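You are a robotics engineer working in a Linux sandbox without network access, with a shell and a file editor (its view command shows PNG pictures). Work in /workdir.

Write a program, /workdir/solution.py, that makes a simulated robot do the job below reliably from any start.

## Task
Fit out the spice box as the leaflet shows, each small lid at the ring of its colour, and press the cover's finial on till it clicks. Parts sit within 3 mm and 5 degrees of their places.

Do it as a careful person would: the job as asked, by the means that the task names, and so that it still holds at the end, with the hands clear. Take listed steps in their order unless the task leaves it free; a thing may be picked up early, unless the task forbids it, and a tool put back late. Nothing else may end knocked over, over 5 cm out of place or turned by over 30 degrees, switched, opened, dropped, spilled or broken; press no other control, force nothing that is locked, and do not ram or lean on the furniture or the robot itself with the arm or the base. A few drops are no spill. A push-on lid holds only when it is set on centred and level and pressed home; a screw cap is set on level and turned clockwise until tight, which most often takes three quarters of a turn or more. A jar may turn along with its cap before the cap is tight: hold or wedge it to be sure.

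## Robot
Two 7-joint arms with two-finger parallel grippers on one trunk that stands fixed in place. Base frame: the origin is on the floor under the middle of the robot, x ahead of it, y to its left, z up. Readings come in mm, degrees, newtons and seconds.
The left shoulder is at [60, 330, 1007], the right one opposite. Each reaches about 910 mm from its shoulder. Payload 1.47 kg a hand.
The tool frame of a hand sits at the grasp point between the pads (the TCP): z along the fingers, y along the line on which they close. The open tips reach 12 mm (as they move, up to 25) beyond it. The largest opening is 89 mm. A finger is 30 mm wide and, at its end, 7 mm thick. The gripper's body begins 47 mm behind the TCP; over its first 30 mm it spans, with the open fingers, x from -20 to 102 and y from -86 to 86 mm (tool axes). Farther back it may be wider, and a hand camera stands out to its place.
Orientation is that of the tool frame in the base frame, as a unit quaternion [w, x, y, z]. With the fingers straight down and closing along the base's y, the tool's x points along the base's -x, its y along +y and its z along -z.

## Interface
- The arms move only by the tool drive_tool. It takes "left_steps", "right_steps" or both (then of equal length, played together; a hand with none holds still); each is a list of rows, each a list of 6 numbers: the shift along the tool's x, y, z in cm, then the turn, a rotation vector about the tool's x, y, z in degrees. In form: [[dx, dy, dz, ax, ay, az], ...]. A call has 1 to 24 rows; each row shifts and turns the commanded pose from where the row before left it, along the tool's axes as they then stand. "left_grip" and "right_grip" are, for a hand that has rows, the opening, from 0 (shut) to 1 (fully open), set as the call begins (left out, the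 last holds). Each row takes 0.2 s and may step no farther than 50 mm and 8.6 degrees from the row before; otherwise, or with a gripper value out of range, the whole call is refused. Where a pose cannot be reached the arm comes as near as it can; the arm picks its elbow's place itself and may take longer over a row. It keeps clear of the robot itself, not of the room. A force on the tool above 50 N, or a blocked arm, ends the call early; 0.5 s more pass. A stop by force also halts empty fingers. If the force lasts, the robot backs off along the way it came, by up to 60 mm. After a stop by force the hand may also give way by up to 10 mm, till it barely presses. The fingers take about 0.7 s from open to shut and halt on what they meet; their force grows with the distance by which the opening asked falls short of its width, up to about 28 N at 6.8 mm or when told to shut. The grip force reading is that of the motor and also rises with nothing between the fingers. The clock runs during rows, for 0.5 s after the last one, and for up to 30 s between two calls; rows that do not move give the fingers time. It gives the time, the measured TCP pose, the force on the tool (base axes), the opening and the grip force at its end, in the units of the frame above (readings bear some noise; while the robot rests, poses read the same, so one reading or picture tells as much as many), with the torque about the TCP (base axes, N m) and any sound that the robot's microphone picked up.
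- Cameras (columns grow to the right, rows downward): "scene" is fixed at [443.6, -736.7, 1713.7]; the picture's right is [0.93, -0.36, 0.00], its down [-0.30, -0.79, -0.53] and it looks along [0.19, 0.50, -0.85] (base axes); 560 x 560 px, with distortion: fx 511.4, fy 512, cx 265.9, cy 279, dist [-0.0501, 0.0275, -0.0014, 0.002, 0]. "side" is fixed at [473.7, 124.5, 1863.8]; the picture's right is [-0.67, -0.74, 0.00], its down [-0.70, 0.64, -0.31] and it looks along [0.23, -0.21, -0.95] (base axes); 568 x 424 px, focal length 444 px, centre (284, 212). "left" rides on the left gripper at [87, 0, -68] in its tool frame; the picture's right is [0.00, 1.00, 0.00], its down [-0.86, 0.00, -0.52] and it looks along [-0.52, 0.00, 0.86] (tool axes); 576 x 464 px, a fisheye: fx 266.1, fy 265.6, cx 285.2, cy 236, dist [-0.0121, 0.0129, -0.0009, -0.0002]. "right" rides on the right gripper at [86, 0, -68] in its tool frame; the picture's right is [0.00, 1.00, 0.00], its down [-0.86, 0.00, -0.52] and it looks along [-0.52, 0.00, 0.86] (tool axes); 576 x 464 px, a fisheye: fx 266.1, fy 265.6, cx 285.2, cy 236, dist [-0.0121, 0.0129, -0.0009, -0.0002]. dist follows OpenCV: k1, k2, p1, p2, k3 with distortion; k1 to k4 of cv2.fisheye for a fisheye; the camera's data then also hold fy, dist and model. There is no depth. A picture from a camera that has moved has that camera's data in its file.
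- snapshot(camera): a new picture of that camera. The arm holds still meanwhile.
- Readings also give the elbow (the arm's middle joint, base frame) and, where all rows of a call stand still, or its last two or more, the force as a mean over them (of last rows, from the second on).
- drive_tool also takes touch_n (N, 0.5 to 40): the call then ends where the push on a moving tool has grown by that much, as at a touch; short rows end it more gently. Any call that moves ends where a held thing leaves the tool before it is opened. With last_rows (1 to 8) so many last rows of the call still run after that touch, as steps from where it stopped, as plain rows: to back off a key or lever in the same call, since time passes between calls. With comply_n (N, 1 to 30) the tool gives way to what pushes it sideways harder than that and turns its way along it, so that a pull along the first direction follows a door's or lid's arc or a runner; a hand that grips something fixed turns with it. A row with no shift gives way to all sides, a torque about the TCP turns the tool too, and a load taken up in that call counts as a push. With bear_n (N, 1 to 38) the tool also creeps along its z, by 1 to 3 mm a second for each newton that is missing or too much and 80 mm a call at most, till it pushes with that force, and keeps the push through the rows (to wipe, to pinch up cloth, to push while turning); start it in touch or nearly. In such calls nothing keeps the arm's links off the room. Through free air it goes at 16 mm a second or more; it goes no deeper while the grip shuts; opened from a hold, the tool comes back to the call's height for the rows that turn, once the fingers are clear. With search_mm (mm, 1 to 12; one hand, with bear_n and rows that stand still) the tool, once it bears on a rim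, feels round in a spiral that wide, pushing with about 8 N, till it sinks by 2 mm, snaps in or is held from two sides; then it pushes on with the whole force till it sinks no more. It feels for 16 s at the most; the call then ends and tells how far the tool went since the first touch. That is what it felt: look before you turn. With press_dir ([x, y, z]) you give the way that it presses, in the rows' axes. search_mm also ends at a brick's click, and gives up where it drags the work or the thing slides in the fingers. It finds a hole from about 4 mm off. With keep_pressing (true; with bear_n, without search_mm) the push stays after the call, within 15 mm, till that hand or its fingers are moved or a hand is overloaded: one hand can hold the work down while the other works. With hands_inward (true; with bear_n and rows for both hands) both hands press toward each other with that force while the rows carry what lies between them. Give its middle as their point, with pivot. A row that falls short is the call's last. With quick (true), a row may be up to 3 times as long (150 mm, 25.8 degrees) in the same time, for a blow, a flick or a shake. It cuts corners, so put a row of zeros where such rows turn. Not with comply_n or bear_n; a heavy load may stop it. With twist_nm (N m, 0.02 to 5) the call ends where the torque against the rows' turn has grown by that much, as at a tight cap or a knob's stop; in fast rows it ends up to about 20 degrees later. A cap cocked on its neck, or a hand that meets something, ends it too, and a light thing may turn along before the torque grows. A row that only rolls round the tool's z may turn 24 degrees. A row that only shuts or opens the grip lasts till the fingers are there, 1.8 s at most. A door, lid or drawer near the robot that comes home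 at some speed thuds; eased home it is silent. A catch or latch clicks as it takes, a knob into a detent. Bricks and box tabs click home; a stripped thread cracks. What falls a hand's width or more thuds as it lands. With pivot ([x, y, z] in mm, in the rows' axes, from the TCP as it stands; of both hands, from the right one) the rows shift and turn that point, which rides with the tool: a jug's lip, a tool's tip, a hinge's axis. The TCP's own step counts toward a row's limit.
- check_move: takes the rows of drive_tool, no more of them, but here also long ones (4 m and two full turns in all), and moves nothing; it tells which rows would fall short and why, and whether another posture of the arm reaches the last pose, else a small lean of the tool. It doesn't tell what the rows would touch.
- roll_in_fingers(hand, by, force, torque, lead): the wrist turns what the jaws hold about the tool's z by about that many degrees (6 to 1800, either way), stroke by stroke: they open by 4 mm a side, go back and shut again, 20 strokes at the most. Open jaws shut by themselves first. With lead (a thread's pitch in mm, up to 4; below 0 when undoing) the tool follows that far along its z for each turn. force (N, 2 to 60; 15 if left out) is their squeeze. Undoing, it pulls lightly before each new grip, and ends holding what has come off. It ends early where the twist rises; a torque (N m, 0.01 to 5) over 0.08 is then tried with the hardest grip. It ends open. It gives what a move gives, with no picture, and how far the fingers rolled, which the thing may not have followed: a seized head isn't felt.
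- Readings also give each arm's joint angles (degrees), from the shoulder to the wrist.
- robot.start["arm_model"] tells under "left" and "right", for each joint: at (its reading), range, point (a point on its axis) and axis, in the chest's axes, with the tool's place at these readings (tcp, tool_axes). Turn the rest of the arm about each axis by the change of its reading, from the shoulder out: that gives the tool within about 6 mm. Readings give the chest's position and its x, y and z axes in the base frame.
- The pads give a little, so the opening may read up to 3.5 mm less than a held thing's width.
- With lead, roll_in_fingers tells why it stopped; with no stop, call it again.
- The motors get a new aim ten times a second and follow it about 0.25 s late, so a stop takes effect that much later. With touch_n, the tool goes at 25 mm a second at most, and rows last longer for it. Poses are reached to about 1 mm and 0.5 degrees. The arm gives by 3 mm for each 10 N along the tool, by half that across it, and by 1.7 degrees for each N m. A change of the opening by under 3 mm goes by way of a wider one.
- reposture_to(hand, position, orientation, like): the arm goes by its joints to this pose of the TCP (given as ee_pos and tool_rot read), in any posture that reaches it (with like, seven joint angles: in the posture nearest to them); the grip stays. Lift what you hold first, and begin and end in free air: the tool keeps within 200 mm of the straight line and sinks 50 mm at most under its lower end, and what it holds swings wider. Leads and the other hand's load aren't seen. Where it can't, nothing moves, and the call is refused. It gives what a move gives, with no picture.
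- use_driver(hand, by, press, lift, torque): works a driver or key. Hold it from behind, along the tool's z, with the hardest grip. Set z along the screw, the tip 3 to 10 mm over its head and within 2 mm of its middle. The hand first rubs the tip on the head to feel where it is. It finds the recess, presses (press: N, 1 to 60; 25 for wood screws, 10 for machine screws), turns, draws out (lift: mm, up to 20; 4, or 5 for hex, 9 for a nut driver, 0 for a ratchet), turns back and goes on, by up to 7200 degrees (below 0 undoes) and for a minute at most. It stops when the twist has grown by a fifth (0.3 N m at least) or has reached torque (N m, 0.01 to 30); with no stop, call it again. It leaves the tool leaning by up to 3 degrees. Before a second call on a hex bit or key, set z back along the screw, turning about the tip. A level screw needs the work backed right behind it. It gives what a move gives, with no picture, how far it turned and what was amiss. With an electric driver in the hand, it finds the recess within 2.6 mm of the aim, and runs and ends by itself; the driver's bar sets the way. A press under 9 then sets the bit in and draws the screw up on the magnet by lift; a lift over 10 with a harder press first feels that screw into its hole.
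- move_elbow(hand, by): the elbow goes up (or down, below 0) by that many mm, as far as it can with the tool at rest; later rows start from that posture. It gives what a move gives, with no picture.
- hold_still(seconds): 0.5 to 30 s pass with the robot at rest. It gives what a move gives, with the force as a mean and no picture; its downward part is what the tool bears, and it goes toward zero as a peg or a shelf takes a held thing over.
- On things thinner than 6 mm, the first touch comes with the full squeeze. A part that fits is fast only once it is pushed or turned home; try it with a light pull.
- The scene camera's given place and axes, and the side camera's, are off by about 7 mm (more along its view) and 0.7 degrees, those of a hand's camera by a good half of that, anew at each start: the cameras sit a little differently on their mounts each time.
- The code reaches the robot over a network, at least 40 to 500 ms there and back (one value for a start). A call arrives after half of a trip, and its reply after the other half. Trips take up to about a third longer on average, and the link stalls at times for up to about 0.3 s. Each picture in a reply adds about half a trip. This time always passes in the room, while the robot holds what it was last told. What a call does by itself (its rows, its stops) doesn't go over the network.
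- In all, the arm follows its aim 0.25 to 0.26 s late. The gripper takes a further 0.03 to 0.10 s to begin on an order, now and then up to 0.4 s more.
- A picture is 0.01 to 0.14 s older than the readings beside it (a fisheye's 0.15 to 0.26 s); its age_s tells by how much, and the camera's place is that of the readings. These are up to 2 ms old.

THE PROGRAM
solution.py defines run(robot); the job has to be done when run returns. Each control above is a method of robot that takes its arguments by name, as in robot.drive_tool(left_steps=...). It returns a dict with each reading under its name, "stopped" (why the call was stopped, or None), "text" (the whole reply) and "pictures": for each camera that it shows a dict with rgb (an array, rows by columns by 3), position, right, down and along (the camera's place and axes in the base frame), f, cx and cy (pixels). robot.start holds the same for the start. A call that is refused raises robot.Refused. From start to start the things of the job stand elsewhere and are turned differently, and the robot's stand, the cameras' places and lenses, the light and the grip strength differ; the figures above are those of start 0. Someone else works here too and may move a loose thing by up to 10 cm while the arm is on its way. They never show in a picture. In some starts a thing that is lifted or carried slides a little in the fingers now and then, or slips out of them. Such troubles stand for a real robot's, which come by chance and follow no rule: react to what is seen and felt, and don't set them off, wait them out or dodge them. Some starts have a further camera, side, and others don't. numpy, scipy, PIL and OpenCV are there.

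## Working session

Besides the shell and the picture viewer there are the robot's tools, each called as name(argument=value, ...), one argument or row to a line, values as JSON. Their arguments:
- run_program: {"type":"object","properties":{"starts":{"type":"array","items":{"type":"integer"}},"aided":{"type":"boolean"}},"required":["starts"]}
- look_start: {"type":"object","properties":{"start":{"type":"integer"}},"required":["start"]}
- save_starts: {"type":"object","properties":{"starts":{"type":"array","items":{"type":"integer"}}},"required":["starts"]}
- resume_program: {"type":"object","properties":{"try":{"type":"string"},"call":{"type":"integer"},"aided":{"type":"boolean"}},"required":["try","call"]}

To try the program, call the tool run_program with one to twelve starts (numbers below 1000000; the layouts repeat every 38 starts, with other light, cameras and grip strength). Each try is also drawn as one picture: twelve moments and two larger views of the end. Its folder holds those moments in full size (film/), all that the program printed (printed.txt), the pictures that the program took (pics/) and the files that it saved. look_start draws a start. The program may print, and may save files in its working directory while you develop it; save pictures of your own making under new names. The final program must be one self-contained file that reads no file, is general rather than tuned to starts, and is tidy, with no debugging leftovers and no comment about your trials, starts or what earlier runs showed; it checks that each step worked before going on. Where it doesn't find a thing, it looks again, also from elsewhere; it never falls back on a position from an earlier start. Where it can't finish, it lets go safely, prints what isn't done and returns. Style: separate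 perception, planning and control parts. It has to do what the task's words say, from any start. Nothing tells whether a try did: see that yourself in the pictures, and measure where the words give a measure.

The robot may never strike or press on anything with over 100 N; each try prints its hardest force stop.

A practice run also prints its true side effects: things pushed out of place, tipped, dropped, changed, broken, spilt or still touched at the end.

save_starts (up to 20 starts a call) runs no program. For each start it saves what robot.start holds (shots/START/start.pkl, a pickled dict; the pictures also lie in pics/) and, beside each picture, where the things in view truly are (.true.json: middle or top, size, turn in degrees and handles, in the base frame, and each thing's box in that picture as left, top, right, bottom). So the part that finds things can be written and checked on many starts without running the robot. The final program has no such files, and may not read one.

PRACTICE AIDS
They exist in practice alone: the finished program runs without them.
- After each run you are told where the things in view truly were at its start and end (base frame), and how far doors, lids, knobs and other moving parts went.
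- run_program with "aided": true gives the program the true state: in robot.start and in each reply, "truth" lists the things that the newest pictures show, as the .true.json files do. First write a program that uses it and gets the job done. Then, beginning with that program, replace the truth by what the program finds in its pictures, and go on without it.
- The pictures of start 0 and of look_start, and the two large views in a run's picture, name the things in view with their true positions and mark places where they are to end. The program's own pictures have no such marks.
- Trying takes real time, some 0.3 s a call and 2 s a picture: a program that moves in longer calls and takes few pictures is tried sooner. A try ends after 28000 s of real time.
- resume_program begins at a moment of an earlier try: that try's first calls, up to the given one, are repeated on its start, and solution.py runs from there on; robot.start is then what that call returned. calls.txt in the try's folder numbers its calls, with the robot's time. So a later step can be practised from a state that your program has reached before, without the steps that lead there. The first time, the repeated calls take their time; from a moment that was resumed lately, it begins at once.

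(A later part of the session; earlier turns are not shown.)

```bash
cd /workdir && ls && ls runs | tail -30 && wc -l src/*.py && cat src/a_head.py src/c_planning.py
```

```text
build.py
cal0.py
cal1.py
chk.py
crop.py
dev
ed.py
ev.sh
final_a.py
final_b.py
kin.py
lg.sh
m1.py
m2.py
m3.py
m4.py
m5.py
m6.py
mont.py
off.py
pics
runs
shots
solution.py
src
src_v1
src_v2
src_v3
src_v4
start0
stray.py
t1.py
t10.py
t11.py
t12.py
t13.py
t14.py
t15.py
t16.py
t17.py
t18.py
t19.py
t2.py
t20.py
t21.py
t22.py
t23.py
t24.py
t25.py
t26.py
t27.py
t3.py
t4.py
t5.py
t6.py
t7.py
t8.py
t9.py
tr.sh
v
vis0.py
035_start13
035_start28
035_start3
035_start4
035_start6
035_start8
036_start114
036_start115
036_start116
036_start117
036_start118
036_start119
036_start120
036_start121
036_start122
036_start123
036_start124
036_start126
037_start201
037_start203
037_start204
037_start205
037_start206
037_start207
037_start208
037_start209
037_start210
037_start211
037_start212
037_start213
  175 src/a_head.py
  437 src/b_perception.py
  217 src/b_strays.py
  299 src/c_planning.py
  160 src/d_control.py
  632 src/e_job.py
 1920 total
"""Fit out the spice box: liner, eight cups, eight lids, cover, finial.

The box stands near the end of the arms' reach, so the hands lean outward and pinch with the
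lower corner of their fingers. The hand's camera is then on top and looks down on what it holds.

Lengths are in mm, angles in degrees, forces in newtons; places are in the base frame.
"""
import contextlib
import copy
import functools
import itertools
from collections import namedtuple
from dataclasses import dataclass

import cv2
import numpy as np
from scipy.ndimage import gaussian_filter, gaussian_filter1d, maximum_filter
from scipy.optimize import least_squares, linear_sum_assignment
from scipy.spatial.transform import Rotation

# ======================================================================================
# The parts and the robot
# ======================================================================================

BENCH_HEIGHT = 740.0                                  # first guess; measured on the liner
BENCH_EDGE = 535.0                                    # its front edge's x
LINER_PLACES = [(820, 130), (700, 250), (720, 0), (760, -150)]    # where the liner is looked for
WORK_AREA = ((480.0, 1020.0), (-780.0, 480.0))        # x and y range that is searched

# Heights count from the underside of each part.
BOX_RADIUS, BOX_RIM, BOX_HEIGHT, BOX_FLOOR = 104.5, (98.3, 100.3), 30.0, 4.0
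KEY_BASE, KEY_APEX, KEY_WIDTH, KEY_HEIGHT = 98.3, 91.0, 15.0, 20.0
LINER_RADIUS, LINER_HEIGHT, HOLE_PITCH, RING = 97.0, 16.0, 68.2, (25.0, 28.5)
SPAN, SPAN_DEPTH, SPAN_OPENING = 60.0, 12.0, 84.0      # the pinch in two holes with one between
LINER_TOP = BOX_FLOOR + LINER_HEIGHT

# A round part: the circles that it is known by and their height; how high, how wide and from
# what opening it is pinched; the height of its underside once it is seated, and how far above
# that it begins to engage.
Kind = namedtuple("Kind", "name radius height mark mark_height pinch width opening seat lead")
CUP = Kind("cup", 23.0, 36.0, (21.0, 23.0), 36.0, 25.0, 46.0, 66.0, 4.0, 16.0)
LID = Kind("lid", 23.7, 26.0, (18.9, 23.7), 8.0, 13.0, 14.0, 40.0, 34.0, 6.0)
COVER = Kind("cover", 105.0, 70.0, (12.0,), 62.5, 52.5, 24.0, 50.0, 22.0, 8.0)
FINIAL = Kind("finial", 12.3, 28.0, (12.3,), 22.0, 9.0, 26.0, 50.0, 84.5, 9.0)
BOSS = Kind("boss", 15.0, 20.0, (12.0,), 12.5, 2.5, 24.0, 50.0, 72.0, 0.0)    # the brass top of the cover
CONTENTS = (None, CUP, LID)                           # what a hole shows as it is filled

# Radii and heights of cylinders that hold the cover, and what stands in a hole of the box.
COVER_STEPS = ((105.0, 40.0), (75.0, 50.0), (15.0, 70.0))
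SEATED_STEPS = {CUP: ((24.0, 40.0),), LID: ((24.0, 42.0), (8.0, 60.0))}

# The parts' sections as radius and height, from the underside round to the top.
PROFILES = {CUP: ((0, 0), (23, 0), (23, 36), (21, 36), (21, 2), (0, 2)),
            LID: ((0, 0), (20, 0), (20, 6), (23.7, 6.5), (23.7, 8), (4, 8.5), (4, 14), (7.3, 14), (7.3, 25), (0, 25)),
            FINIAL: ((0, 0), (10.5, 0), (10.5, 3.5), (8, 7), (12, 13), (13, 19), (11, 23), (6, 26.5), (0, 28)),
            BOSS: ((0, 0), (15, 0), (12, 3), (12, 12.5), (3.5, 12.5), (3.5, 20), (0, 20)),
            COVER: ((0, 0), (105, 0), (105, 25), (60, 44), (15, 50), (12, 50), (12, 62.5), (0, 70))}
# Where a fallen part may be pinched: how far along its axis from its middle, and how wide it is there.
WAISTS = {CUP: ((0, 46.0), (9, 46.0), (-9, 46.0)), LID: ((6.5, 14.0), (-6, 47.0)),
          FINIAL: ((3, 26.0),), COVER: ((24, 24.0),)}

# The rings, anticlockwise from the liner's notch as on the leaflet; the middle one is last.
COLOURS = ("red", "orange", "yellow", "green", "blue", "purple", "black", "white")
PAINT = {"red": (195, 45, 40), "orange": (235, 115, 35), "yellow": (240, 200, 45),
         "green": (55, 140, 65), "blue": (50, 85, 170), "purple": (130, 60, 155),
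         "black": (45, 43, 42), "white": (230, 225, 212)}

LID_PAINT = (9.0, 16.5)                               # the radii between which a lid is painted

FULL_OPENING, FINGER_HALF_WIDTH = 89.0, 15.0
SHOULDERS = {"left": (60.0, 330.0, 0.0), "right": (60.0, -330.0, 0.0)}    # from the chest
ARM_LENGTH, WRIST_OFFSET, HAND_LENGTH = 649.0, 76.0, 247.0
UP = np.array([0.0, 0.0, 1.0])

Pose = namedtuple("Pose", "place axes")
ORIGIN = Pose(np.zeros(3), np.eye(3))
Obstacle = namedtuple("Obstacle", "top radius")        # an upright cylinder; top is its top's middle


def heading(azimuth):
    """The level unit vector(s) at this angle from the base's x."""
    angle = np.radians(azimuth)
    return np.stack([np.cos(angle), np.sin(angle), np.zeros_like(angle)], -1)


def azimuth_of(vector):
    return float(np.degrees(np.arctan2(vector[1], vector[0])))


def wrapped(angle):
    return (angle + 180.0) % 360.0 - 180.0


def turned(rotation_vector):
    return Rotation.from_rotvec(rotation_vector, degrees=True).as_matrix()


def turn_between(first, second):
    """The rotation vector, in the first axes, that brings them onto the second."""
    return Rotation.from_matrix(first.T @ second).as_rotvec(degrees=True)


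def at_height(place, height):
    return np.array([place[0], place[1], height], float)


def raised(pose, height):
    return Pose(pose.place + height * UP, pose.axes)


def backed(pose, way):
    """A hand's pose drawn back level, against the lean of its fingers."""
    return Pose(pose.place - way * heading(azimuth_of(pose.axes[:, 2])), pose.axes)


def composed(frame, pose):
    """A pose that is given in a frame, in the base frame."""
    return Pose(frame.place + frame.axes @ pose.place, frame.axes @ pose.axes)


def seen_from(frame, pose):
    """A pose in the base frame, in the given frame."""
    return Pose(frame.axes.T @ (pose.place - frame.place), frame.axes.T @ pose.axes)


def lean_of(pose):
    """The angle between a pose's z and the vertical."""
    return float(np.degrees(np.arccos(np.clip(pose.axes[2, 2], -1.0, 1.0))))


def apart(first, second):
    """The level distance between two places."""
    return float(np.hypot(first[0] - second[0], first[1] - second[1]))


def unit(vectors):
    return vectors / (np.linalg.norm(vectors, axis=-1, keepdims=True) + 1e-9)


def gaps(points, obstacles):
    """How far each point is outside the nearest of the obstacles."""
    gap = np.full(len(points), np.inf)
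    for top, radius in obstacles:
        gap = np.minimum(gap, np.maximum(np.hypot(*(points[:, :2] - top[:2]).T) - radius, points[:, 2] - top[2]))
    return gap


def depth_below(kind, ups):
    """How far below its middle a part's lowest point is, for each direction of its axis."""
    slant = np.hypot(ups[..., 0], ups[..., 1])
    depths = [radius * slant - (height - kind.height / 2) * ups[..., 2] for radius, height in PROFILES[kind]]
    return np.max(depths, axis=0)


def hole_offsets(notch):
    """The holes' middles from the liner's middle, in the order of COLOURS."""
    return np.vstack([HOLE_PITCH * heading(notch + (np.arange(7) + 0.5) * 360 / 7), np.zeros(3)])


def tip_reach(opening):
    """How far the finger tips stand beyond the TCP; the linkage swings them out as it shuts."""
    return float(np.interp(opening, (0, 22, 49, 70, 89), (24.3, 25.3, 22.8, 18.5, 12.3)))


def hand_blocks(opening):
    """Fingers, knuckles, links and body as (x, y, z) ranges in the tool frame."""
    tip, gap, half = tip_reach(opening), opening / 2, FINGER_HALF_WIDTH
    side = (((-half, half), (gap, gap + 7), (tip - 15, tip)),
            ((-half, half), (gap, gap + 11.5), (tip - 48, tip - 15)),
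            ((-half, half), (gap + 2, gap + 25), (tip - 66, tip - 42)),
            ((-half, half), (gap, min(gap + 62, 86)), (-60, tip - 58)))
    mirrored = tuple((x, (-y[1], -y[0]), z) for x, y, z in side)
    return side + mirrored + (((-20, 20), (-86, 86), (-77, -47)),)




# ======================================================================================
# Planning
# ======================================================================================

WRIST_BLOCKS = (((20, 102), (-45, 45), (-100, -47)), ((-50, 50), (-50, 50), (-HAND_LENGTH, -77)))
PAD_SPOTS = ((0, 12), (0, 5), (-10, 5), (10, 5))       # across a finger and back from its tip, the surest first
SETTING_TILTS = (-30, 58)                              # the leans of the hand that keep it off the bench

# A pinch on a fallen part: what it costs, the tool's pose and the part's width.
Pinch = namedtuple("Pinch", "cost pose width")


def hand_axes(azimuth, tilt):
    """Fingers down and leaning toward the azimuth, closing level, with the camera on top."""
    ahead, angle = heading(azimuth), np.radians(tilt)
    x, z = np.cos(angle) * ahead + np.sin(angle) * UP, np.sin(angle) * ahead - np.cos(angle) * UP
    return np.column_stack([x, np.cross(z, x), z])


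def pinch_pose(corner, azimuth, tilt, width):
    """The pose at which the lower corners of the fingers flank a point."""
    axes = hand_axes(azimuth, tilt)
    return Pose(corner - axes @ (-FINGER_HALF_WIDTH, 0.0, tip_reach(width)), axes)


def spare_reach(shoulder, pose):
    """How much farther the arm could stretch at this pose."""
    wrist = pose.place - HAND_LENGTH * pose.axes[:, 2] - shoulder
    along = wrist @ pose.axes[:, 2]
    return ARM_LENGTH - np.hypot(along, np.linalg.norm(wrist - along * pose.axes[:, 2]) - WRIST_OFFSET)


def viewing_pose(shoulder, camera, eye, swing=0.0, tilt=35.0):
    """The pose that brings the camera to the eye point, or as near as the arm reaches with ease."""
    outward = azimuth_of(eye - shoulder)
    axes = hand_axes(outward + swing, tilt)
    poses = (Pose(eye - axes @ camera - back * heading(outward), axes) for back in range(0, 600, 5))
    return next(pose for pose in poses if spare_reach(shoulder, pose) > 20)


@functools.cache
def hand_points(opening):
    """Points all over the hand, in the tool frame."""
    return np.vstack([np.stack(np.meshgrid(*(np.linspace(*span, 5) for span in block)), -1).reshape(-1, 3)
                      for block in hand_blocks(opening) + WRIST_BLOCKS])


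def hand_at(pose, opening):
    return hand_points(opening) @ pose.axes.T + pose.place


def clearance(pose, opening, obstacles):
    """The least gap between the hand and the obstacles."""
    return gaps(hand_at(pose, opening), obstacles).min()


def pose_cost(shoulder, pose, opening, obstacles):
    """What speaks against a pose: a stretched arm, and little room for the hand."""
    reach = spare_reach(shoulder, pose)
    if reach < 3:
        return np.inf
    gap = clearance(pose, opening, obstacles)
    return max(0, 30 - reach) / 2 + max(0, 6 - gap) + 20 * max(0, 1.5 - gap)


def best_pinch(shoulder, corner, tilt, width, opening, obstacles):
    """The pinch that best keeps clear of the obstacles and of a stretched arm."""
    outward = azimuth_of(corner - shoulder)
    poses = {swing: pinch_pose(corner, outward + swing, tilt, width) for swing in range(-60, 61, 10)}
    return poses[min(poses, key=lambda swing: abs(swing) / 10 + pose_cost(shoulder, poses[swing], opening, obstacles))]


def best_tilt(shoulder, kind, corners):
    """The lean of the hand, the same at all these pinch points, that leaves the arm some reach; or None."""
    for tilt, least in ((38, 25), (42, 20), (46, 15), (50, 6)):
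        poses = (pinch_pose(corner, azimuth_of(corner - shoulder), tilt, kind.width) for corner in corners)
        if all(spare_reach(shoulder, pose) > least for pose in poses):
            return tilt
    return None


def is_hemmed_in(shoulder, kind, place, obstacles):
    """Whether the usual pinch finds no room round an upright part."""
    corner = place + kind.pinch * UP
    pose = best_pinch(shoulder, corner, best_tilt(shoulder, kind, [corner]) or 50, kind.width, kind.opening, obstacles)
    return clearance(pose, kind.opening, obstacles) < 0


def liner_pinch(shoulder, liner, seat):
    """The tool's pose in the liner's frame that serves both where it lies and at its seat, or None.

    The fingers go into two holes with one between them: a narrower pinch wedges itself out."""
    holes = hole_offsets(0.0)[:7]
    middles = (np.roll(holes, 1, axis=0) + np.roll(holes, -1, axis=0)) / 2
    for tilt, least in ((42, 20), (46, 12), (50, 2)):
        pinches = [pinch_pose(middle - SPAN_DEPTH * UP, azimuth_of(-middle), tilt, SPAN) for middle in 1.04 * middles]
        reaches = [min(spare_reach(shoulder, composed(frame, pinch)) for frame in (liner, seat)) for pinch in pinches]
        if max(reaches) > least:
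            return pinches[int(np.argmax(reaches))]
    return None


def strain(shoulder, pose):
    """What a pose costs by being turned away from the hand's usual lean."""
    usual = hand_axes(azimuth_of(pose.place - shoulder), 25)
    return (np.linalg.norm(turn_between(usual, pose.axes)) / 50) ** 2


def withdrawn(pose, way):
    return Pose(pose.place - way * pose.axes[:, 2], pose.axes)


def gap_to_part(kind, points):
    """The least gap between a part and points in its frame."""
    radius, height = np.hypot(points[:, 0], points[:, 1]), points[:, 2]
    return min(np.max([radius - max(r0, r1), height - max(h0, h1), min(h0, h1) - height], axis=0).min()
               for (r0, h0), (r1, h1) in zip(PROFILES[kind], PROFILES[kind][1:]))


def pinches_across(kind):
    """Pinches across the axis of an upright part, in its frame; the cost is that of setting it down so held."""
    for tilt, (along, width), (rank, (across, depth)) in itertools.product(
            range(-130, 151, 10), WAISTS[kind], enumerate(PAD_SPOTS)):
        axes = hand_axes(0, tilt)
        pose = Pose((kind.height / 2 + along) * UP - axes @ (across, 0, tip_reach(width) - depth), axes)
        points = hand_at(pose, width + 4)
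        if gap_to_part(kind, points) > 1.5:
            setting = np.clip(tilt, *SETTING_TILTS)
            slant = hand_axes(0, setting) @ axes.T
            drop = -depth_below(kind, slant[:, 2]) - ((points - kind.height / 2 * UP) @ slant[2]).min()
            yield Pinch(rank + abs(tilt - setting) / 4 + max(0, -setting) / 15 + max(0, drop + 2) / 2, pose, width)


def pinches_anyhow(stray):
    """Level pinches on a fallen part whichever way it lies: the last resort, to get it out of a corner."""
    for azimuth, tilt, (across, depth) in itertools.product(range(0, 360, 12), (0, 15, 30), PAD_SPOTS[1:]):
        axes = hand_axes(azimuth, tilt)
        up = (stray.up @ axes)[[2, 0, 1]]
        first, second = depth_below(stray.kind, np.array([up, -up]))
        width, aside = first + second, (first - second) / 2
        pose = Pose(stray.middle - axes @ (across, aside, tip_reach(width) - depth), axes)
        yield Pinch(40 + width / 2 + abs(across) / 5, pose, width)


def stray_pinch(shoulder, stray, obstacles, failed):
    """The best pinch on a fallen part that is unlike the poses that have failed."""
    best = Pinch(np.inf, None, 0.0)
    frames = [Pose(stray.pose.place, stray.pose.axes @ turned(spin * UP)) for spin in range(0, 360, 12)]
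    across = [pinch._replace(pose=composed(frame, pinch.pose))
              for pinch in pinches_across(stray.kind) for frame in frames]
    for cost, pose, width in sorted([*across, *pinches_anyhow(stray)], key=lambda pinch: pinch.cost):
        cost += strain(shoulder, pose) + 8 * sum(
            apart(pose.place, other.place) < 25 and np.linalg.norm(turn_between(pose.axes, other.axes)) < 30
            for other in failed)
        if (cost < best.cost and lean_of(pose) > 180 - SETTING_TILTS[1]
                and clearance(withdrawn(pose, 50), width + 16, obstacles) > 0):
            cost += max(pose_cost(shoulder, withdrawn(pose, way), width + 16, obstacles) for way in (0, 25, 50))
            best = min(best, Pinch(cost, pose, width), key=lambda pinch: pinch.cost)
    return best


def setting_pose(shoulder, stray, pinch, spot, obstacles):
    """The tool's pose that sets a pinched part on a spot, as near upright as may be; None without room."""
    held = seen_from(pinch.pose, Pose(stray.middle, stray.pose.axes))
    tilt = np.clip(np.degrees(np.arctan2(held.axes[0, 2], -held.axes[2, 2])), *SETTING_TILTS)
    choices = []
    for azimuth in range(0, 360, 15):
        axes = hand_axes(azimuth, tilt)
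        up = axes @ held.axes[:, 2]
        pose = Pose(spot + depth_below(stray.kind, up) * UP - axes @ held.place, axes)
        outward = max(up @ heading(azimuth_of(spot - shoulder)) - 0.25, 0)    # toppled that way, it is hard to right
        cost = strain(shoulder, pose) + pose_cost(shoulder, pose, pinch.width + 20, obstacles)
        choices += [(cost + 12 * outward, pose)] * bool(cost < 5)
    return min(choices, key=lambda choice: choice[0])[1] if choices else None


def hang(start, goal):
    """How far the hand gets below its TCP as it turns from one pose to another."""
    turn = turn_between(start.axes, goal.axes)
    stages = [start.axes @ turned(share * turn) for share in np.linspace(0, 1, 9)]
    return -min((hand_points(FULL_OPENING) @ axes[2]).min() for axes in stages)


def way_over(start, goal, height):
    """Up, across and down, with the TCP no lower than the height on the way across."""
    ends = [Pose(at_height(end.place, max(end.place[2], height)), end.axes) for end in (start, goal)]
    return ends + [goal]


def rows_along(start, way, pace):
    """The rows of drive_tool for straight legs through the poses, with a short halt at each corner."""
    rows = []
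    for goal in way:
        shift, turn = goal.place - start.place, turn_between(start.axes, goal.axes)
        count = int(np.ceil(max(np.linalg.norm(shift) / pace, np.linalg.norm(turn) / 8.0) - 1e-6))
        if count and rows:
            rows.append(np.zeros(6))
        for k in range(count):
            rows.append(np.r_[(start.axes @ turned(turn * k / count)).T @ shift / 10, turn] / count)
        start = goal
    return [row.tolist() for row in rows]


def free_spot(near, radius, obstacles, usable):
    """The usable place nearest to the given one where a part has room all round, or None."""
    spots = grid_around(near, 300, 15).reshape(-1, 3)
    for spot in sorted(spots, key=lambda spot: apart(spot, near)):
        if all(apart(spot, top) > radius + other + 25 for top, other in obstacles) and usable(spot):
            return spot
    return None


def height_over(start, goal, radius, obstacles):
    """The top of the highest obstacle near the straight way of something that wide."""
    way = np.linspace(start[:2], goal[:2], 60)
    return max((top[2] for top, other in obstacles
                if np.linalg.norm(way - top[:2], axis=1).min() < radius + other + 15), default=-np.inf)


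def assign_lids(lids, holes):
    """The lid for each of the holes that one fits, so that the colours agree best."""
    mismatch = np.array([lid.mismatch[holes] for lid in lids]).reshape(len(lids), len(holes))
    return {holes[column]: lids[row] for row, column in zip(*linear_sum_assignment(np.minimum(mismatch, 0.6)))
            if mismatch[row, column] < min(0.55, lids[row].mismatch.min() + 0.15)}


class Scene:
    """What is known of the bench: its height, the box, what is fitted and what stands loose."""

    def __init__(self):
        self.bench = BENCH_HEIGHT
        self.box = None                                # the middle of its rim
        self.liner = None                              # once it is in the box
        self.fitted = [None] * 8                       # the kind of part on top at each hole
        self.clarity = [0.0] * 8                       # how plainly that last showed; below 0 if not at all
        self.covered = False
        self.parts = []

    def level(self, place, height):
        return at_height(place, self.bench + height)

    def loose(self, kind):
        return [part for part in self.parts if part.kind is kind]

    def lacking(self, kind):
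        """The holes that still lack a cup, or a lid."""
        return [hole for hole, top in enumerate(self.fitted) if CONTENTS.index(top) < CONTENTS.index(kind)]

    def lids_at_hand(self):
        return assign_lids(self.loose(LID), self.lacking(LID))

    def missing_colours(self):
        return [hole for hole in self.lacking(LID) if hole not in self.lids_at_hand()]

    def is_short_of(self, kind):
        if kind is LID:
            return bool(self.missing_colours())
        return len(self.loose(kind)) < (len(self.lacking(CUP)) if kind is CUP else 1)

    def covers(self):
        """The underside's middle of the cover, if its place is known."""
        return [self.level(self.box, COVER.seat)] if self.covered else [part.place for part in self.loose(COVER)]

    def obstacles(self, without=None):
        """All that stands on the bench but for one loose part, or what is in one hole; the box is last."""
        things = []
        for part in self.parts:
            if part is not without:
                steps = COVER_STEPS if part.kind is COVER else [(part.kind.radius, part.kind.height)]
                things += [Obstacle(part.place + height * UP, radius) for radius, height in steps]
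        for hole, kind in enumerate(self.fitted):
            if kind and hole != without and not self.covered:
                things += [Obstacle(self.level(self.liner.hole(hole), height), radius)
                           for radius, height in SEATED_STEPS[kind]]
        if self.covered:
            things += [Obstacle(self.level(self.box, COVER.seat + height), radius) for radius, height in COVER_STEPS]
        return things + [Obstacle(self.level(self.box, BOX_HEIGHT), BOX_RADIUS)]

    def top_near(self, place):
        """The height over the bench of the tallest thing round a place."""
        return height_over(place, place, 200, self.obstacles() + [Obstacle(self.level(place, 30), 0)]) - self.bench

    def bears(self, stray):
        """Whether the bench, or a thing close by, could hold a fallen part up in this pose."""
        support = max(self.bench, height_over(stray.middle, stray.middle, 15, self.obstacles()))
        return stray.kind is BOSS or stray.middle[2] - depth_below(stray.kind, stray.up) < support + 12

    def taken(self, kind):
        """Where the middle of a fallen part can't be; a cover may lie over anything, but its boss stays high."""
        if kind is COVER:
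            return [Obstacle(self.level(self.box, 45), np.inf)]
        places = [part.place for part in self.parts if part.kind is not COVER]
        places += [self.liner.hole(hole) for hole, top in enumerate(self.fitted)
                   if top and self.clarity[hole] > 0.08 and not self.covered]
        in_cover = [Obstacle(place + height * UP, radius)
                    for place in self.covers() for radius, height in ((100, 30), (20, 68))]
        return [Obstacle(self.level(place, 200), 18.0) for place in places] + in_cover
```

```bash
cd /workdir && cat src/e_job.py
```

```text
# ======================================================================================
# The job
# ======================================================================================

PARKING = {"left": Pose(np.array([430.0, 520.0, 1020.0]), hand_axes(20, 35)),
           "right": Pose(np.array([470.0, -480.0, 1020.0]), hand_axes(-15, 35))}
# Height, way back, way aside, swing and tilt of the views that a camera is calibrated by.
CALIBRATION_VIEWS = ((200, 30, 0, 0, 30), (200, 50, -70, 40, 35), (200, 70, 70, 15, 48),
                     (260, 110, 0, 0, 42), (200, 70, -70, -15, 48), (200, 50, 70, -40, 35))
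# Way back, way aside, swing and tilt of the views from round a place.
ROUND_VIEWS = ((10, 0, 0, 35), (50, -95, 0, 38), (50, 95, 0, 38), (125, 0, 0, 44))
SURVEY_STOPS = (250, 100, -50, -200, -380, -560)
SEARCH_HALF = 120.0                                    # half the width of a block that is searched for fallen parts
SEARCH_PLACES = [np.array([x, y, 0.0]) for x in (640, 850) for y in (-580, -370, -160, 50, 260)]
POSSIBLE, LIKELY, CERTAIN = 0.33, 0.41, 0.55           # merits of a fallen part's pose
CLUTTER = 0.08                                         # the merit that the box's own edges lend to any pose
NUDGES = ((0, 0), (0, 0), (1.2, 0), (-1.2, 0), (0, 1.2), (0, -1.2))
LINER_LIFT = 65.0
TRIES = 6

# A part in the fingers, its underside's middle in the tool frame, and the hand's lean.
Hold = namedtuple("Hold", "part offset tilt")


class Job:
    def __init__(self, robot):
        readings = dict(robot.start)
        self.left, self.right = (Arm(robot, side, readings) for side in ("left", "right"))
        self.scene = Scene()
        self.level = self.scene.level
        self.hold = None
        self.put_back = None                           # puts down what the fingers hold
        self.stocked = None                            # the kind of part whose places are up to date
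        self.lost = None                               # where a part last got out of hand
        self.failed = []                               # the pinches that missed a fallen part

    # ---- getting about and looking

    def make_room(self, arm):
        other = self.left if arm is self.right else self.right
        if apart(other.pose.place, PARKING[other.side].place) > 30:
            self.park(other)

    def travel(self, arm, goal, opening=None, height=112.0):
        self.make_room(arm)
        arm.travel(goal, self.scene.bench + height + COVER.seat * self.scene.covered, opening)

    def park(self, arm):
        arm.travel(PARKING[arm.side], self.scene.bench + 180, FULL_OPENING)

    def look_from(self, arm, eye, swing=0.0, tilt=35.0):
        self.travel(arm, viewing_pose(arm.shoulder, arm.mount.place, eye, swing, tilt), FULL_OPENING)
        return arm.look()

    def look_at(self, arm, place, height=200.0, back=40.0, aside=0.0, swing=0.0, tilt=35.0):
        ahead = azimuth_of(place - arm.shoulder) + swing
        eye = self.level(place, height) - back * heading(ahead) + aside * heading(ahead + 90)
        return self.look_from(arm, eye, swing, tilt)

    def look_round(self, place, height):
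        """Views of a place from several sides, with the fingers above that height."""
        arm = self.left if place[1] > 60 else self.right
        return [self.look_at(arm, place, height + 135, *stance) for stance in ROUND_VIEWS]

    def get_ready(self):
        for arm in (self.left, self.right):
            arm.reaches(Pose(PARKING[arm.side].place, arm.pose.axes))
            arm.turn_over(PARKING[arm.side])

    def calibrate(self, arm, liner):
        """Corrects the arm's camera by views of the liner; returns where that truly is."""
        views = [self.look_at(arm, liner.middle, *stance) for stance in CALIBRATION_VIEWS]
        correction, liner, miss = calibrate(views, [find_liner(view, liner.middle, 130) for view in views])
        trace("calibrated", arm.side, correction, liner, miss)  #dbg
        if miss > 1.2:
            raise Trouble("the views of the liner don't agree")
        arm.mount.correction = correction
        return liner

    def search_liner(self, arm, places):
        for place in places:
            view = self.look_at(arm, self.level(place, 0), 260, 50)
            liner = find_liner(view, self.level(place, LINER_HEIGHT + 8), 170)
            trace("liner", liner)  #dbg
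            if liner.score > 0.55:
                return liner, view
        raise Trouble("the liner is not to be seen")

    def search_box(self):
        """The box's rim and the direction of its key."""
        arm = self.left
        for place in ((780, -150), (720, -270), (720, -20)):
            view = self.look_at(arm, self.level(place, 0), 260, 40)
            box = find_circle(view, self.level(place, BOX_HEIGHT), BOX_RIM, 160)
            trace("box", box)  #dbg
            for back, swing in ((45, -15), (15, 0), (60, 15)) if box.score > 0.3 else ():
                view = self.look_at(arm, box.middle, 200, back, 0, swing, 36)
                box = find_circle(view, box.middle, BOX_RIM, 15)
                key = find_key(view, box.middle)
                trace("box", box, key)  #dbg
                if box.score > 0.4 and key is not None:
                    return box.middle, key
        raise Trouble("the box or its key is not to be seen")

    def follow_box(self, view, reaches=(8, 130)):
        """Brings the place of the box with the liner in it up to date."""
        scene = self.scene
        for reach in reaches:
            liner = follow_liner(view, scene.liner, scene.fitted, reach)
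            if liner:
                scene.liner, scene.box = liner, self.level(liner.middle, BOX_HEIGHT)
                return
        raise Trouble("the box is not where it was")

    def inspect(self):
        """Brings what the holes hold up to date; a lid that lies askew doesn't count."""
        scene = self.scene
        self.follow_box(self.look_at(self.right, scene.box, 240, 20))
        views, lidded = self.look_round(scene.box, 95), []
        for hole in range(8):
            content, merit, lead = hole_content(views, scene.liner, hole)
            scene.clarity[hole] = merit if lead > 0.05 else -1.0
            if scene.clarity[hole] > 0:
                scene.fitted[hole] = content
                lidded += [hole] * (content is LID)
        for hole in lids_askew(views, scene.liner, lidded):
            scene.fitted[hole], scene.clarity[hole] = CUP, -1.0

    def survey(self, rows=(560,)):
        """Finds the parts that stand on the bench; returns those that stand where none did before."""
        scene, before = self.scene, self.scene.parts
        views = [self.look_from(self.right, self.level((x, y), 265)) for x in rows for y in SURVEY_STOPS]
        scene.parts = find_parts(views, scene.bench, scene.box)
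        return [part for part in scene.parts if all(apart(part.place, old.place) > 8 for old in before)]

    # ---- finding parts that have fallen, and standing them up

    def strays_in(self, kind, low, high, height):
        """The likeliest poses of a fallen part with its middle in a block; a cover is known by its boss."""
        scene = self.scene
        missed = [Obstacle(self.level(place, 200), 15.0) for place, _ in self.failed
                  if sum(apart(place, other) < 10 for other, _ in self.failed) > 2]
        views = self.look_round((low + high) / 2, height)
        shape = BOSS if kind is COVER else kind
        strays = find_strays(views, shape, scene.missing_colours(), low, high, scene.taken(kind) + missed)
        strays = (stray._replace(merit=stray.merit - CLUTTER * (apart(stray.middle, scene.box) < BOX_RADIUS))
                  for stray in strays if scene.bears(stray))
        return sorted(strays, key=lambda stray: -stray.merit)

    def examine(self, kind, middle):
        """The pose of a part that seems to have its middle at this place, from close by; or None."""
        height = max(self.scene.top_near(middle), middle[2] - self.scene.bench + 30, 65)
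        strays = self.strays_in(kind, self.level(middle - 15, 0), middle + 15, height)
        if not strays or strays[0].merit < LIKELY:
            return None
        stray = strays[0]
        return stray._replace(kind=kind, middle=stray.middle - (kind.height - stray.kind.height) / 2 * stray.up)

    def search_stray(self, kind, places):
        """The likeliest fallen part round these places, or None; one that is beyond doubt ends the search."""
        found = []
        for place in places:
            height = self.scene.top_near(place) + (75 if kind is COVER else 45)
            low, high = self.level(place - SEARCH_HALF, 0), self.level(place + SEARCH_HALF, height - 15)
            for rough in self.strays_in(kind, low, high, height)[:3]:
                stray = self.examine(kind, rough.middle) if rough.merit > POSSIBLE else None
                if stray and stray.merit > CERTAIN:
                    return stray
                found += [stray] if stray else []
        return max(found, key=lambda stray: stray.merit, default=None)

    def next_stray(self, kind):
        """Surveys the bench; returns a part of this kind that has to be stood up, if there is one."""
        scene = self.scene
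        new = [part for part in self.survey() if part.kind is kind]
        for part in new if self.lost is not None else ():
            scene.parts.remove(part)
            stray = self.examine(kind, part.place + (kind.height - 10 if kind is COVER else kind.height / 2) * UP)
            if stray and (lean_of(stray.pose) > 10 or stray.pose.place[2] > scene.bench + 4
                          or is_hemmed_in(self.right.shoulder, kind, stray.pose.place, scene.obstacles())):
                return stray
            part.place = self.level(stray.middle, 0) if stray else part.place
            scene.parts.append(part)
        if not scene.is_short_of(kind):
            return None
        stray = self.search_stray(kind, [place for place in (self.lost, scene.box) if place is not None])
        if stray is None:
            self.survey((560, 720))
        return stray or self.search_stray(kind, SEARCH_PLACES if scene.is_short_of(kind) else ())

    def stand_up(self, stray):
        """Pinches a fallen part across its axis, turns it as near upright as the hand can and sets it on the bench."""
        scene, kind = self.scene, stray.kind
        obstacles = scene.obstacles() + [Obstacle(self.level(stray.middle, 0), np.inf)]
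        failed = [pose for _, pose in self.failed]
        choices = [(arm, stray_pinch(arm.shoulder, stray, obstacles, failed)) for arm in (self.right, self.left)]
        arm, pinch = min(choices, key=lambda choice: choice[1].cost)
        if pinch.pose is None:
            raise Trouble(f"the fallen {kind.name} is out of reach")
        spot = self.spot_for(kind, (630, stray.middle[1]), (arm,), room=15,
                             suits=lambda spot: setting_pose(arm.shoulder, stray, pinch, spot, obstacles[:-1]))
        setting, opening = setting_pose(arm.shoulder, stray, pinch, spot, obstacles[:-1]), pinch.width + 16
        trace("stand up", kind.name, stray.middle, lean_of(stray.pose), azimuth_of(stray.up), stray.merit, arm.side, "cost", pinch.cost, "w", pinch.width, "z", pinch.pose.axes[:, 2], "x", pinch.pose.axes[:, 0], "spot", spot, "z", setting.axes[:, 2], "x", setting.axes[:, 0], "left", lean_of(composed(setting, seen_from(pinch.pose, stray.pose))))  #dbg
        self.lost, self.put_back = stray.middle, None
        self.failed.append((stray.middle, pinch.pose))
        self.make_room(arm)
        top = max(stray.middle[2], scene.bench + scene.top_near(stray.middle))
        arm.swing_to(withdrawn(pinch.pose, 50), top + 70, opening)
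        arm.lower(pinch.pose, 4)
        if not arm.pinch(pinch.width):
            arm.release(opening)
            arm.reaches(withdrawn(arm.pose, 40), pace=10)
            raise Trouble(f"the fingers missed the fallen {kind.name}")
        self.failed.pop()
        lowest = stray.middle[2] - depth_below(kind, stray.up)
        top = max(height_over(stray.middle, spot, 100 + kind.radius, obstacles), lowest)
        arm.move(raised(arm.pose, 25), pace=8)
        arm.travel(raised(setting, 25), top + 15 + max(hang(arm.pose, setting), 35 + kind.height))
        arm.lower(raised(setting, -15), 3)
        arm.release(opening + 4)
        arm.move(withdrawn(arm.pose, 40), pace=15)
        self.lost = spot
        arm.swing_to(viewing_pose(arm.shoulder, arm.mount.place, self.level(spot, 265)), scene.bench + 150)

    def take_stock(self, kind):
        """Brings the places of the parts up to date, and stands up those of a kind that have fallen."""
        if self.stocked is kind:
            return
        for _ in range(TRIES):
            if kind in CONTENTS:
                self.inspect()
            stray = self.next_stray(kind)
            if stray is None:
                break
            self.stand_up(stray)
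        self.stocked, self.lost = kind, None

    def find(self, kind):
        """The loose part of a kind that is nearest to the box."""
        self.take_stock(kind)
        if not self.scene.loose(kind):
            raise Trouble(f"no loose {kind.name} is to be seen")
        return min(self.scene.loose(kind), key=lambda part: apart(part.place, self.scene.box))

    # ---- handling a round part

    def pick(self, arm, part, goal):
        """Looks at the part from close by and pinches it so that the hand also reaches the goal with it."""
        kind, scene = part.kind, self.scene
        tilt = best_tilt(arm.shoulder, kind, [place + kind.pinch * UP for place in (part.place, goal)])
        if tilt is None:
            raise Trouble(f"the {kind.name} or its place is out of reach")
        corner = part.place + kind.pinch * UP
        pose = best_pinch(arm.shoulder, corner, tilt, kind.width, kind.opening, scene.obstacles(part))
        over = max(kind.height + 25, 53) - kind.pinch
        self.travel(arm, backed(raised(pose, over), 40), kind.opening)
        found = find_circle(arm.look(), part.place + kind.mark_height * UP, kind.mark, 15)
        trace("pick", kind.name, found, found.middle - part.place, tilt, azimuth_of(pose.axes[:, 2]))  #dbg
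        scene.parts.remove(part)
        self.lost = part.place
        if found.score < 0.45:
            raise Trouble(f"the {kind.name} is not where it was")
        place = at_height(found.middle, part.place[2])
        pose = Pose(pose.place + place - part.place, pose.axes)
        above = raised(pose, kind.height - kind.pinch + 8)
        if not arm.reaches(above, pace=10, touch_n=6) or arm.lower(pose, 4) > 3.5 or not arm.pinch(kind.width):
            arm.release(kind.opening)
            raise Trouble(f"the fingers missed the {kind.name}")
        self.hold = Hold(part, seen_from(arm.pose, Pose(place, np.eye(3))).place * (1, 0, 1), tilt)
        self.put_back = lambda: self.set_down(arm, self.spot_for(kind, place, (arm,)))
< truncated lines 273-322 >
...d
            trace("gap", gap, arm.pose.place - pose.place)  #dbg
            if gap < slack:
                return gap
        raise Trouble(f"the {self.hold.part.kind.name} does not go home")

    def fit_at_hole(self, part, hole):
        arm, scene, kind = self.right, self.scene, part.kind
        drop = 4.0 if kind is CUP else 0.0              # the fingers stop short of the cups around
        self.bring_near(part)
        self.pick(arm, part, self.level(scene.liner.hole(hole), kind.seat + drop))
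        pose = self.pose_for(arm, self.level(scene.liner.hole(hole), kind.seat + drop), scene.obstacles(hole)[:-1])
        over = kind.height + 12 - drop
        self.carry(arm, backed(raised(pose, over), 55))
        view, before = arm.look(), scene.liner
        self.follow_box(view)
        if apart(scene.liner.hole(hole), before.hole(hole)) > 8:
            raise Trouble("the box has been moved")
        target = circle_at_hole(view, scene.liner, hole, scene.fitted[hole], 2.0)
        trace("fit", kind.name, hole, azimuth_of(pose.axes[:, 2]), scene.liner, "target", target.score, target.middle - scene.liner.hole(hole))  #dbg
        pose = Pose(self.level(target.middle, kind.seat + drop) - pose.axes @ self.hold.offset, pose.axes)
        if kind is CUP:
            self.insert(pose, kind.lead - drop, 0.0, 6.0)
        else:
            self.insert(pose, kind.lead, 4.0, 12.0)    # a lid that hangs lower in the fingers is home sooner
        arm.release(kind.width + 7)
        self.lost = scene.liner.hole(hole)
        arm.move(raised(arm.pose, over + 20), backed(raised(pose, over + 20), 45), rest=2, opening=kind.width + 7)
        content, merit, lead = hole_content([arm.look()], scene.liner, hole)
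        if content is kind and merit > 0.15 and lead > 0.1:
            scene.fitted[hole] = kind
        else:
            self.inspect()
        if scene.fitted[hole] is not kind:
            raise Trouble(f"the {kind.name} at the {COLOURS[hole]} ring is not seated")
        self.lost = None

    # ---- trying again

    def make_safe(self, trouble):
        """Puts down what a hand still holds and lifts the hands clear."""
        self.stocked = None
        if isinstance(trouble, Slipped):
            self.lost = trouble.place
        for arm in (self.left, self.right):
            try:
                if arm.load:
                    put_back, self.put_back = self.put_back, None
                    (put_back or (lambda: arm.let_go(self.scene.bench)))()
            except Trouble as more:
                self.make_safe(more)
            arm.reaches(Pose(at_height(arm.pose.place, max(arm.pose.place[2], self.scene.bench + 160)), arm.pose.axes))

    def persist(self, step, *arguments):
        for tries_left in reversed(range(TRIES)):
            try:
                return step(*arguments)
            except Trouble as trouble:
                trace("TROUBLE", step.__name__, trouble, getattr(trouble, "place", ""), self.left.readings["clock"])  #dbg
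                self.make_safe(trouble)
                if not tries_left:
                    raise
                print(f"Trying again: {trouble}.")

    # ---- the steps of the leaflet

    def fit_liner(self):
        self.persist(self.get_ready)
        home = self.persist(self.measure_bench)
        self.persist(self.seat_liner, home)
        self.persist(self.measure_box)
        self.lost = None

    def measure_bench(self):
        liner, _ = self.search_liner(self.left, LINER_PLACES)
        liner = self.calibrate(self.left, liner)
        self.scene.bench = liner.middle[2] - LINER_HEIGHT
        return liner.pose

    def measure_box(self):
        scene = self.scene
        liner, _ = self.search_liner(self.right, [scene.box] + LINER_PLACES[::-1])
        scene.liner = self.calibrate(self.right, liner)
        scene.bench = scene.liner.middle[2] - LINER_TOP
        scene.box = self.level(scene.liner.middle, BOX_HEIGHT)

    def locate_liner(self, near):
        """The liner's full pose, wherever it lies."""
        liner, view = self.search_liner(self.left, [near] + LINER_PLACES)
        rough = liner_pose(view, liner.pose) or liner.pose
        for back, aside in ((50, 0), (30, 50), (30, -50)):
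            view = self.look_at(self.left, rough.place, rough.place[2] - self.scene.bench + 180, back, aside)
            pose = liner_pose(view, rough)
            if pose and lean_of(pose) < 2.5 and pose.place[2] < self.scene.bench + LINER_HEIGHT + 2.5:
                return Pose(self.level(pose.place, LINER_HEIGHT), turned(azimuth_of(pose.axes[:, 0]) * UP))
            if pose:
                return pose
        raise Trouble("the liner is not where it was")

    def liner_is_seated(self, lying):
        box = find_circle(self.left.look(), self.level(lying.place, BOX_HEIGHT), BOX_RIM, 3)
        trace("liner seated?", box.score, box.middle - lying.place, lying.place[2] - self.scene.bench, lean_of(lying))  #dbg
        return box.score > 0.4 and lying.place[2] < self.scene.bench + LINER_TOP + 3.5 and lean_of(lying) < 2.5

    def seat_liner(self, home):
        arm, scene = self.left, self.scene
        if scene.box is not None:
            lying = self.locate_liner(arm.pose.place)
            if apart(lying.place, scene.box) < 15 and self.liner_is_seated(lying):
                return
            if lying.place[2] > scene.bench + LINER_HEIGHT or apart(lying.place, scene.box) < BOX_RADIUS + LINER_RADIUS:
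                self.put_liner_down(self.lift_liner(lying, home, home), home)
        scene.box, key = self.search_box()
        seat = Pose(self.level(scene.box, LINER_TOP), turned(key * UP))
        lying = self.locate_liner(home.place)
        pinch = self.check_pinch(self.lift_liner(lying, seat, lying), 4)
        arm.travel(raised(composed(seat, pinch), LINER_LIFT - BOX_FLOOR), arm.pose.place[2] - 2)
        if not self.insert_liner(seat, self.check_pinch(pinch, 8)):
            raise Trouble("the liner does not go into the box")
        arm.release(SPAN_OPENING)
        if not self.liner_is_seated(self.locate_liner(scene.box)):
            raise Trouble("the liner is not seated")

    def lift_liner(self, lying, goal, refuge):
        """Lifts the liner by a pinch that reaches the goal; in case of trouble it is put down at the refuge."""
        arm = self.left
        pinch = liner_pinch(arm.shoulder, lying, goal)
        if pinch is None:
            raise Trouble("the liner or the box is out of reach")
        pose = composed(lying, pinch)
        self.travel(arm, composed(lying, raised(pinch, 22)), SPAN_OPENING, 90)
        gap = arm.lower(pose, 4)
        if gap < 3.5:
            arm.steady(raised(pose, gap))
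        if gap >= 3.5 or not arm.pinch(SPAN):
            arm.release(SPAN_OPENING)
            raise Trouble("the fingers missed the liner")
        self.put_back = lambda: self.put_liner_down(pinch, refuge)
        arm.move(raised(arm.pose, LINER_LIFT), pace=10)
        return pinch

    def check_pinch(self, pinch, most_lean):
        """The pinch on the liner as the camera shows it; a liner that droops would catch on the box."""
        arm = self.left
        held = liner_pose(arm.look(), composed(arm.pose, seen_from(pinch, ORIGIN)))
        if not held or lean_of(held) > most_lean:
            raise Trouble("the liner hangs askew in the fingers")
        return seen_from(held, arm.pose)

    def insert_liner(self, seat, pinch):
        arm = self.left
        for (x, y), turn in zip(NUDGES, (0, 0, 1.2, -1.2, -1.2, 1.2)):
            pose = composed(Pose(seat.place + (x, y, 0), turned(turn * UP) @ seat.axes), pinch)
            arm.move(raised(pose, 32), pace=10)
            arm.steady(raised(pose, 32))
            gap = arm.lower(raised(pose, -2), 4, 3) - 2
            held = liner_pose(arm.look(), raised(seat, gap))
            trace("liner gap", gap, held and (held.place - seat.place, turn_between(seat.axes, held.axes)))  #dbg
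            if gap < 8:
                return True
            pinch = seen_from(held, arm.pose) if held else pinch
            arm.move(raised(arm.pose, 32 - gap), pace=10)
        return False

    def put_liner_down(self, pinch, place):
        arm = self.left
        pose = composed(place, pinch)
        arm.travel(raised(pose, 20), pose.place[2] + LINER_LIFT)
        arm.lower(raised(pose, -3), 4)
        arm.release(SPAN_OPENING)

    def fill_holes(self, kind):
        for _ in range(2 * len(COLOURS)):
            if not self.scene.lacking(kind):
                return
            self.persist(self.fit_next)
        raise Trouble(f"the {kind.name}s don't stay in their places")

    def fit_next(self):
        """Fits a cup, or once all cups are in, a lid; far holes come first, obscured ones last."""
        scene = self.scene
        self.take_stock(CUP if scene.lacking(CUP) else LID)
        if scene.lacking(CUP):
            parts = dict.fromkeys(scene.lacking(CUP), self.find(CUP))
        else:
            parts = scene.lids_at_hand()
        if parts:
            shoulder = self.right.shoulder
            hole = max(parts, key=lambda hole: (scene.clarity[hole] >= 0, apart(scene.liner.hole(hole), shoulder)))
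            self.fit_at_hole(parts[hole], hole)
        elif scene.lacking(LID) and self.stocked is LID:
            raise Trouble(f"the {COLOURS[scene.lacking(LID)[0]]} lid is not to be seen")

    def seat_cover(self):
        arm, scene = self.right, self.scene
        self.take_stock(COVER)
        self.inspect()
        scene.fitted = [kind if clarity > 0 else CUP for kind, clarity in zip(scene.fitted, scene.clarity)]
        if scene.lacking(LID):
            self.fill_holes(LID)
            raise Trouble("a lid was out of its place")
        view = self.look_at(arm, scene.box, 230, 10)
        self.follow_box(view)
        rim = find_circle(view, scene.box, BOX_RIM, 3)
        trace("rim", rim, scene.liner)  #dbg
        seat = self.level((rim.middle + scene.box) / 2, COVER.seat)
        self.pick(arm, self.find(COVER), seat)
        pose = self.pose_for(arm, seat, [])
        self.carry(arm, raised(pose, LID.seat + LID.height + 12 - COVER.seat))
        self.insert(pose, COVER.lead + 4, 4.0, 2.5)
        arm.release(COVER.opening)
        arm.move(raised(arm.pose, 50))
        self.lost = seat
        if apart(self.locate_boss(), seat) > 4:
            raise Trouble("the cover is not seated")
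        scene.covered, self.lost = True, None

    def locate_boss(self):
        """The middle of the boss's top, from two views that agree only if the cover is right down on the box."""
        arm, scene = self.right, self.scene
        view, height = self.look_at(arm, scene.box, 250, 10), COVER.seat + COVER.mark_height
        boss = find_circle(view, self.level(scene.box, height), COVER.mark, 10)
        if boss.score < 0.45:
            rim = find_circle(view, self.level(scene.box, COVER.seat + 10), (BOX_RADIUS,), 130)
            boss = find_circle(self.look_at(arm, rim.middle, 250, 10), self.level(rim.middle, height), COVER.mark, 15)
        again = find_circle(self.look_at(arm, boss.middle, 240, 100, 0, 0, 42), boss.middle, COVER.mark, 5)
        trace("boss", boss, again.score, again.middle - boss.middle, boss.middle - scene.box)  #dbg
        if min(boss.score, again.score) < 0.45 or apart(boss.middle, again.middle) > 1.8:
            raise Trouble("the cover is not seated")
        return boss.middle

    def fit_finial(self):
        self.right.clicked = False
        self.persist(self.press_finial)

    def press_finial(self):
        arm = self.right
        if not arm.clicked and (self.lost is None or not self.finial_is_on_pin()):
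            self.set_finial()
        if not arm.clicked:
            self.press_from_above()
        if not arm.clicked and not self.finial_holds():
            raise Trouble("the finial does not click")
        self.look_at(arm, self.scene.box, 220, 160, 0, 0, 65)  #dbg

    def finial_is_on_pin(self):
        middle = self.level(self.scene.box, FINIAL.seat + FINIAL.height / 2)
        finial = self.examine(FINIAL, middle)
        return finial is not None and np.linalg.norm(finial.middle - middle - 3 * UP) < 7 and lean_of(finial.pose) < 25

    def set_finial(self):
        """Sets the finial on the cover's pin, presses it and lets go."""
        arm, scene = self.right, self.scene
        scene.box = self.level(self.locate_boss(), BOX_HEIGHT)
        finial, seat = self.find(FINIAL), self.level(scene.box, FINIAL.seat)
        self.bring_near(finial)
        self.pick(arm, finial, seat)
        pose = self.pose_for(arm, seat, [])
        self.carry(arm, backed(raised(pose, 22), 50))
        boss = find_circle(arm.look(), seat, COVER.mark, 8)
        trace("boss", boss)  #dbg
        if boss.score < 0.45:
            raise Trouble("the cover's pin is not where it was")
        self.insert(Pose(boss.middle - pose.axes @ self.hold.offset, pose.axes), FINIAL.lead, 6.0, 6.8)
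        arm.press()
        trace("finial gap", arm.pose.place - pose.place, arm.clicked)  #dbg
        arm.release(FINIAL.opening)
        arm.move(raised(arm.pose, 45))
        scene.box, self.lost = self.level(boss.middle, BOX_HEIGHT), seat

    def press_from_above(self):
        """Presses the finial that sits on the pin with the tips of the shut fingers."""
        arm, top = self.right, self.level(self.scene.box, FINIAL.seat + FINIAL.height)
        pose = pinch_pose(top, azimuth_of(top - arm.shoulder), best_tilt(arm.shoulder, FINIAL, [top]) or 50, 0.0)
        self.travel(arm, raised(pose, 20), 0.0, 150)
        arm.steady(raised(pose, 12))
        if arm.lower(raised(pose, -5), 2, 2) < 2:
            raise Trouble("the finial has left its pin")
        arm.press()
        trace("finial gap from above", arm.pose.place - pose.place, arm.clicked)  #dbg
        arm.move(raised(arm.pose, 45))

    def finial_holds(self):
        """Pulls the finial up a little: it holds if the cover's weight comes with it."""
        arm, finial = self.right, Part(FINIAL, self.level(self.scene.box, FINIAL.seat))
        self.scene.parts.append(finial)
        self.pick(arm, finial, finial.place)
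        gripped = arm.pose
        arm.move(raised(gripped, 5), pace=2)
        weight = arm.weigh()
        trace("finial gap pull", weight)  #dbg
        if weight < 2.0:
            return False
        arm.lower(gripped, 5, 2)
        arm.release(FINIAL.opening)
        return True


def run(robot):
    job = Job(robot)
    steps = {"liner": job.fit_liner, "cups": lambda: job.fill_holes(CUP), "lids": lambda: job.fill_holes(LID),
             "cover": lambda: job.persist(job.seat_cover), "finial": job.fit_finial}
    try:
        for name in list(steps):
            steps[name]()
            del steps[name]
    except Trouble as trouble:
        print(f"Not done: {', '.join(steps)}; {trouble}.")
    for arm in (job.right, job.left):
        with contextlib.suppress(Trouble):
            job.park(arm)
```

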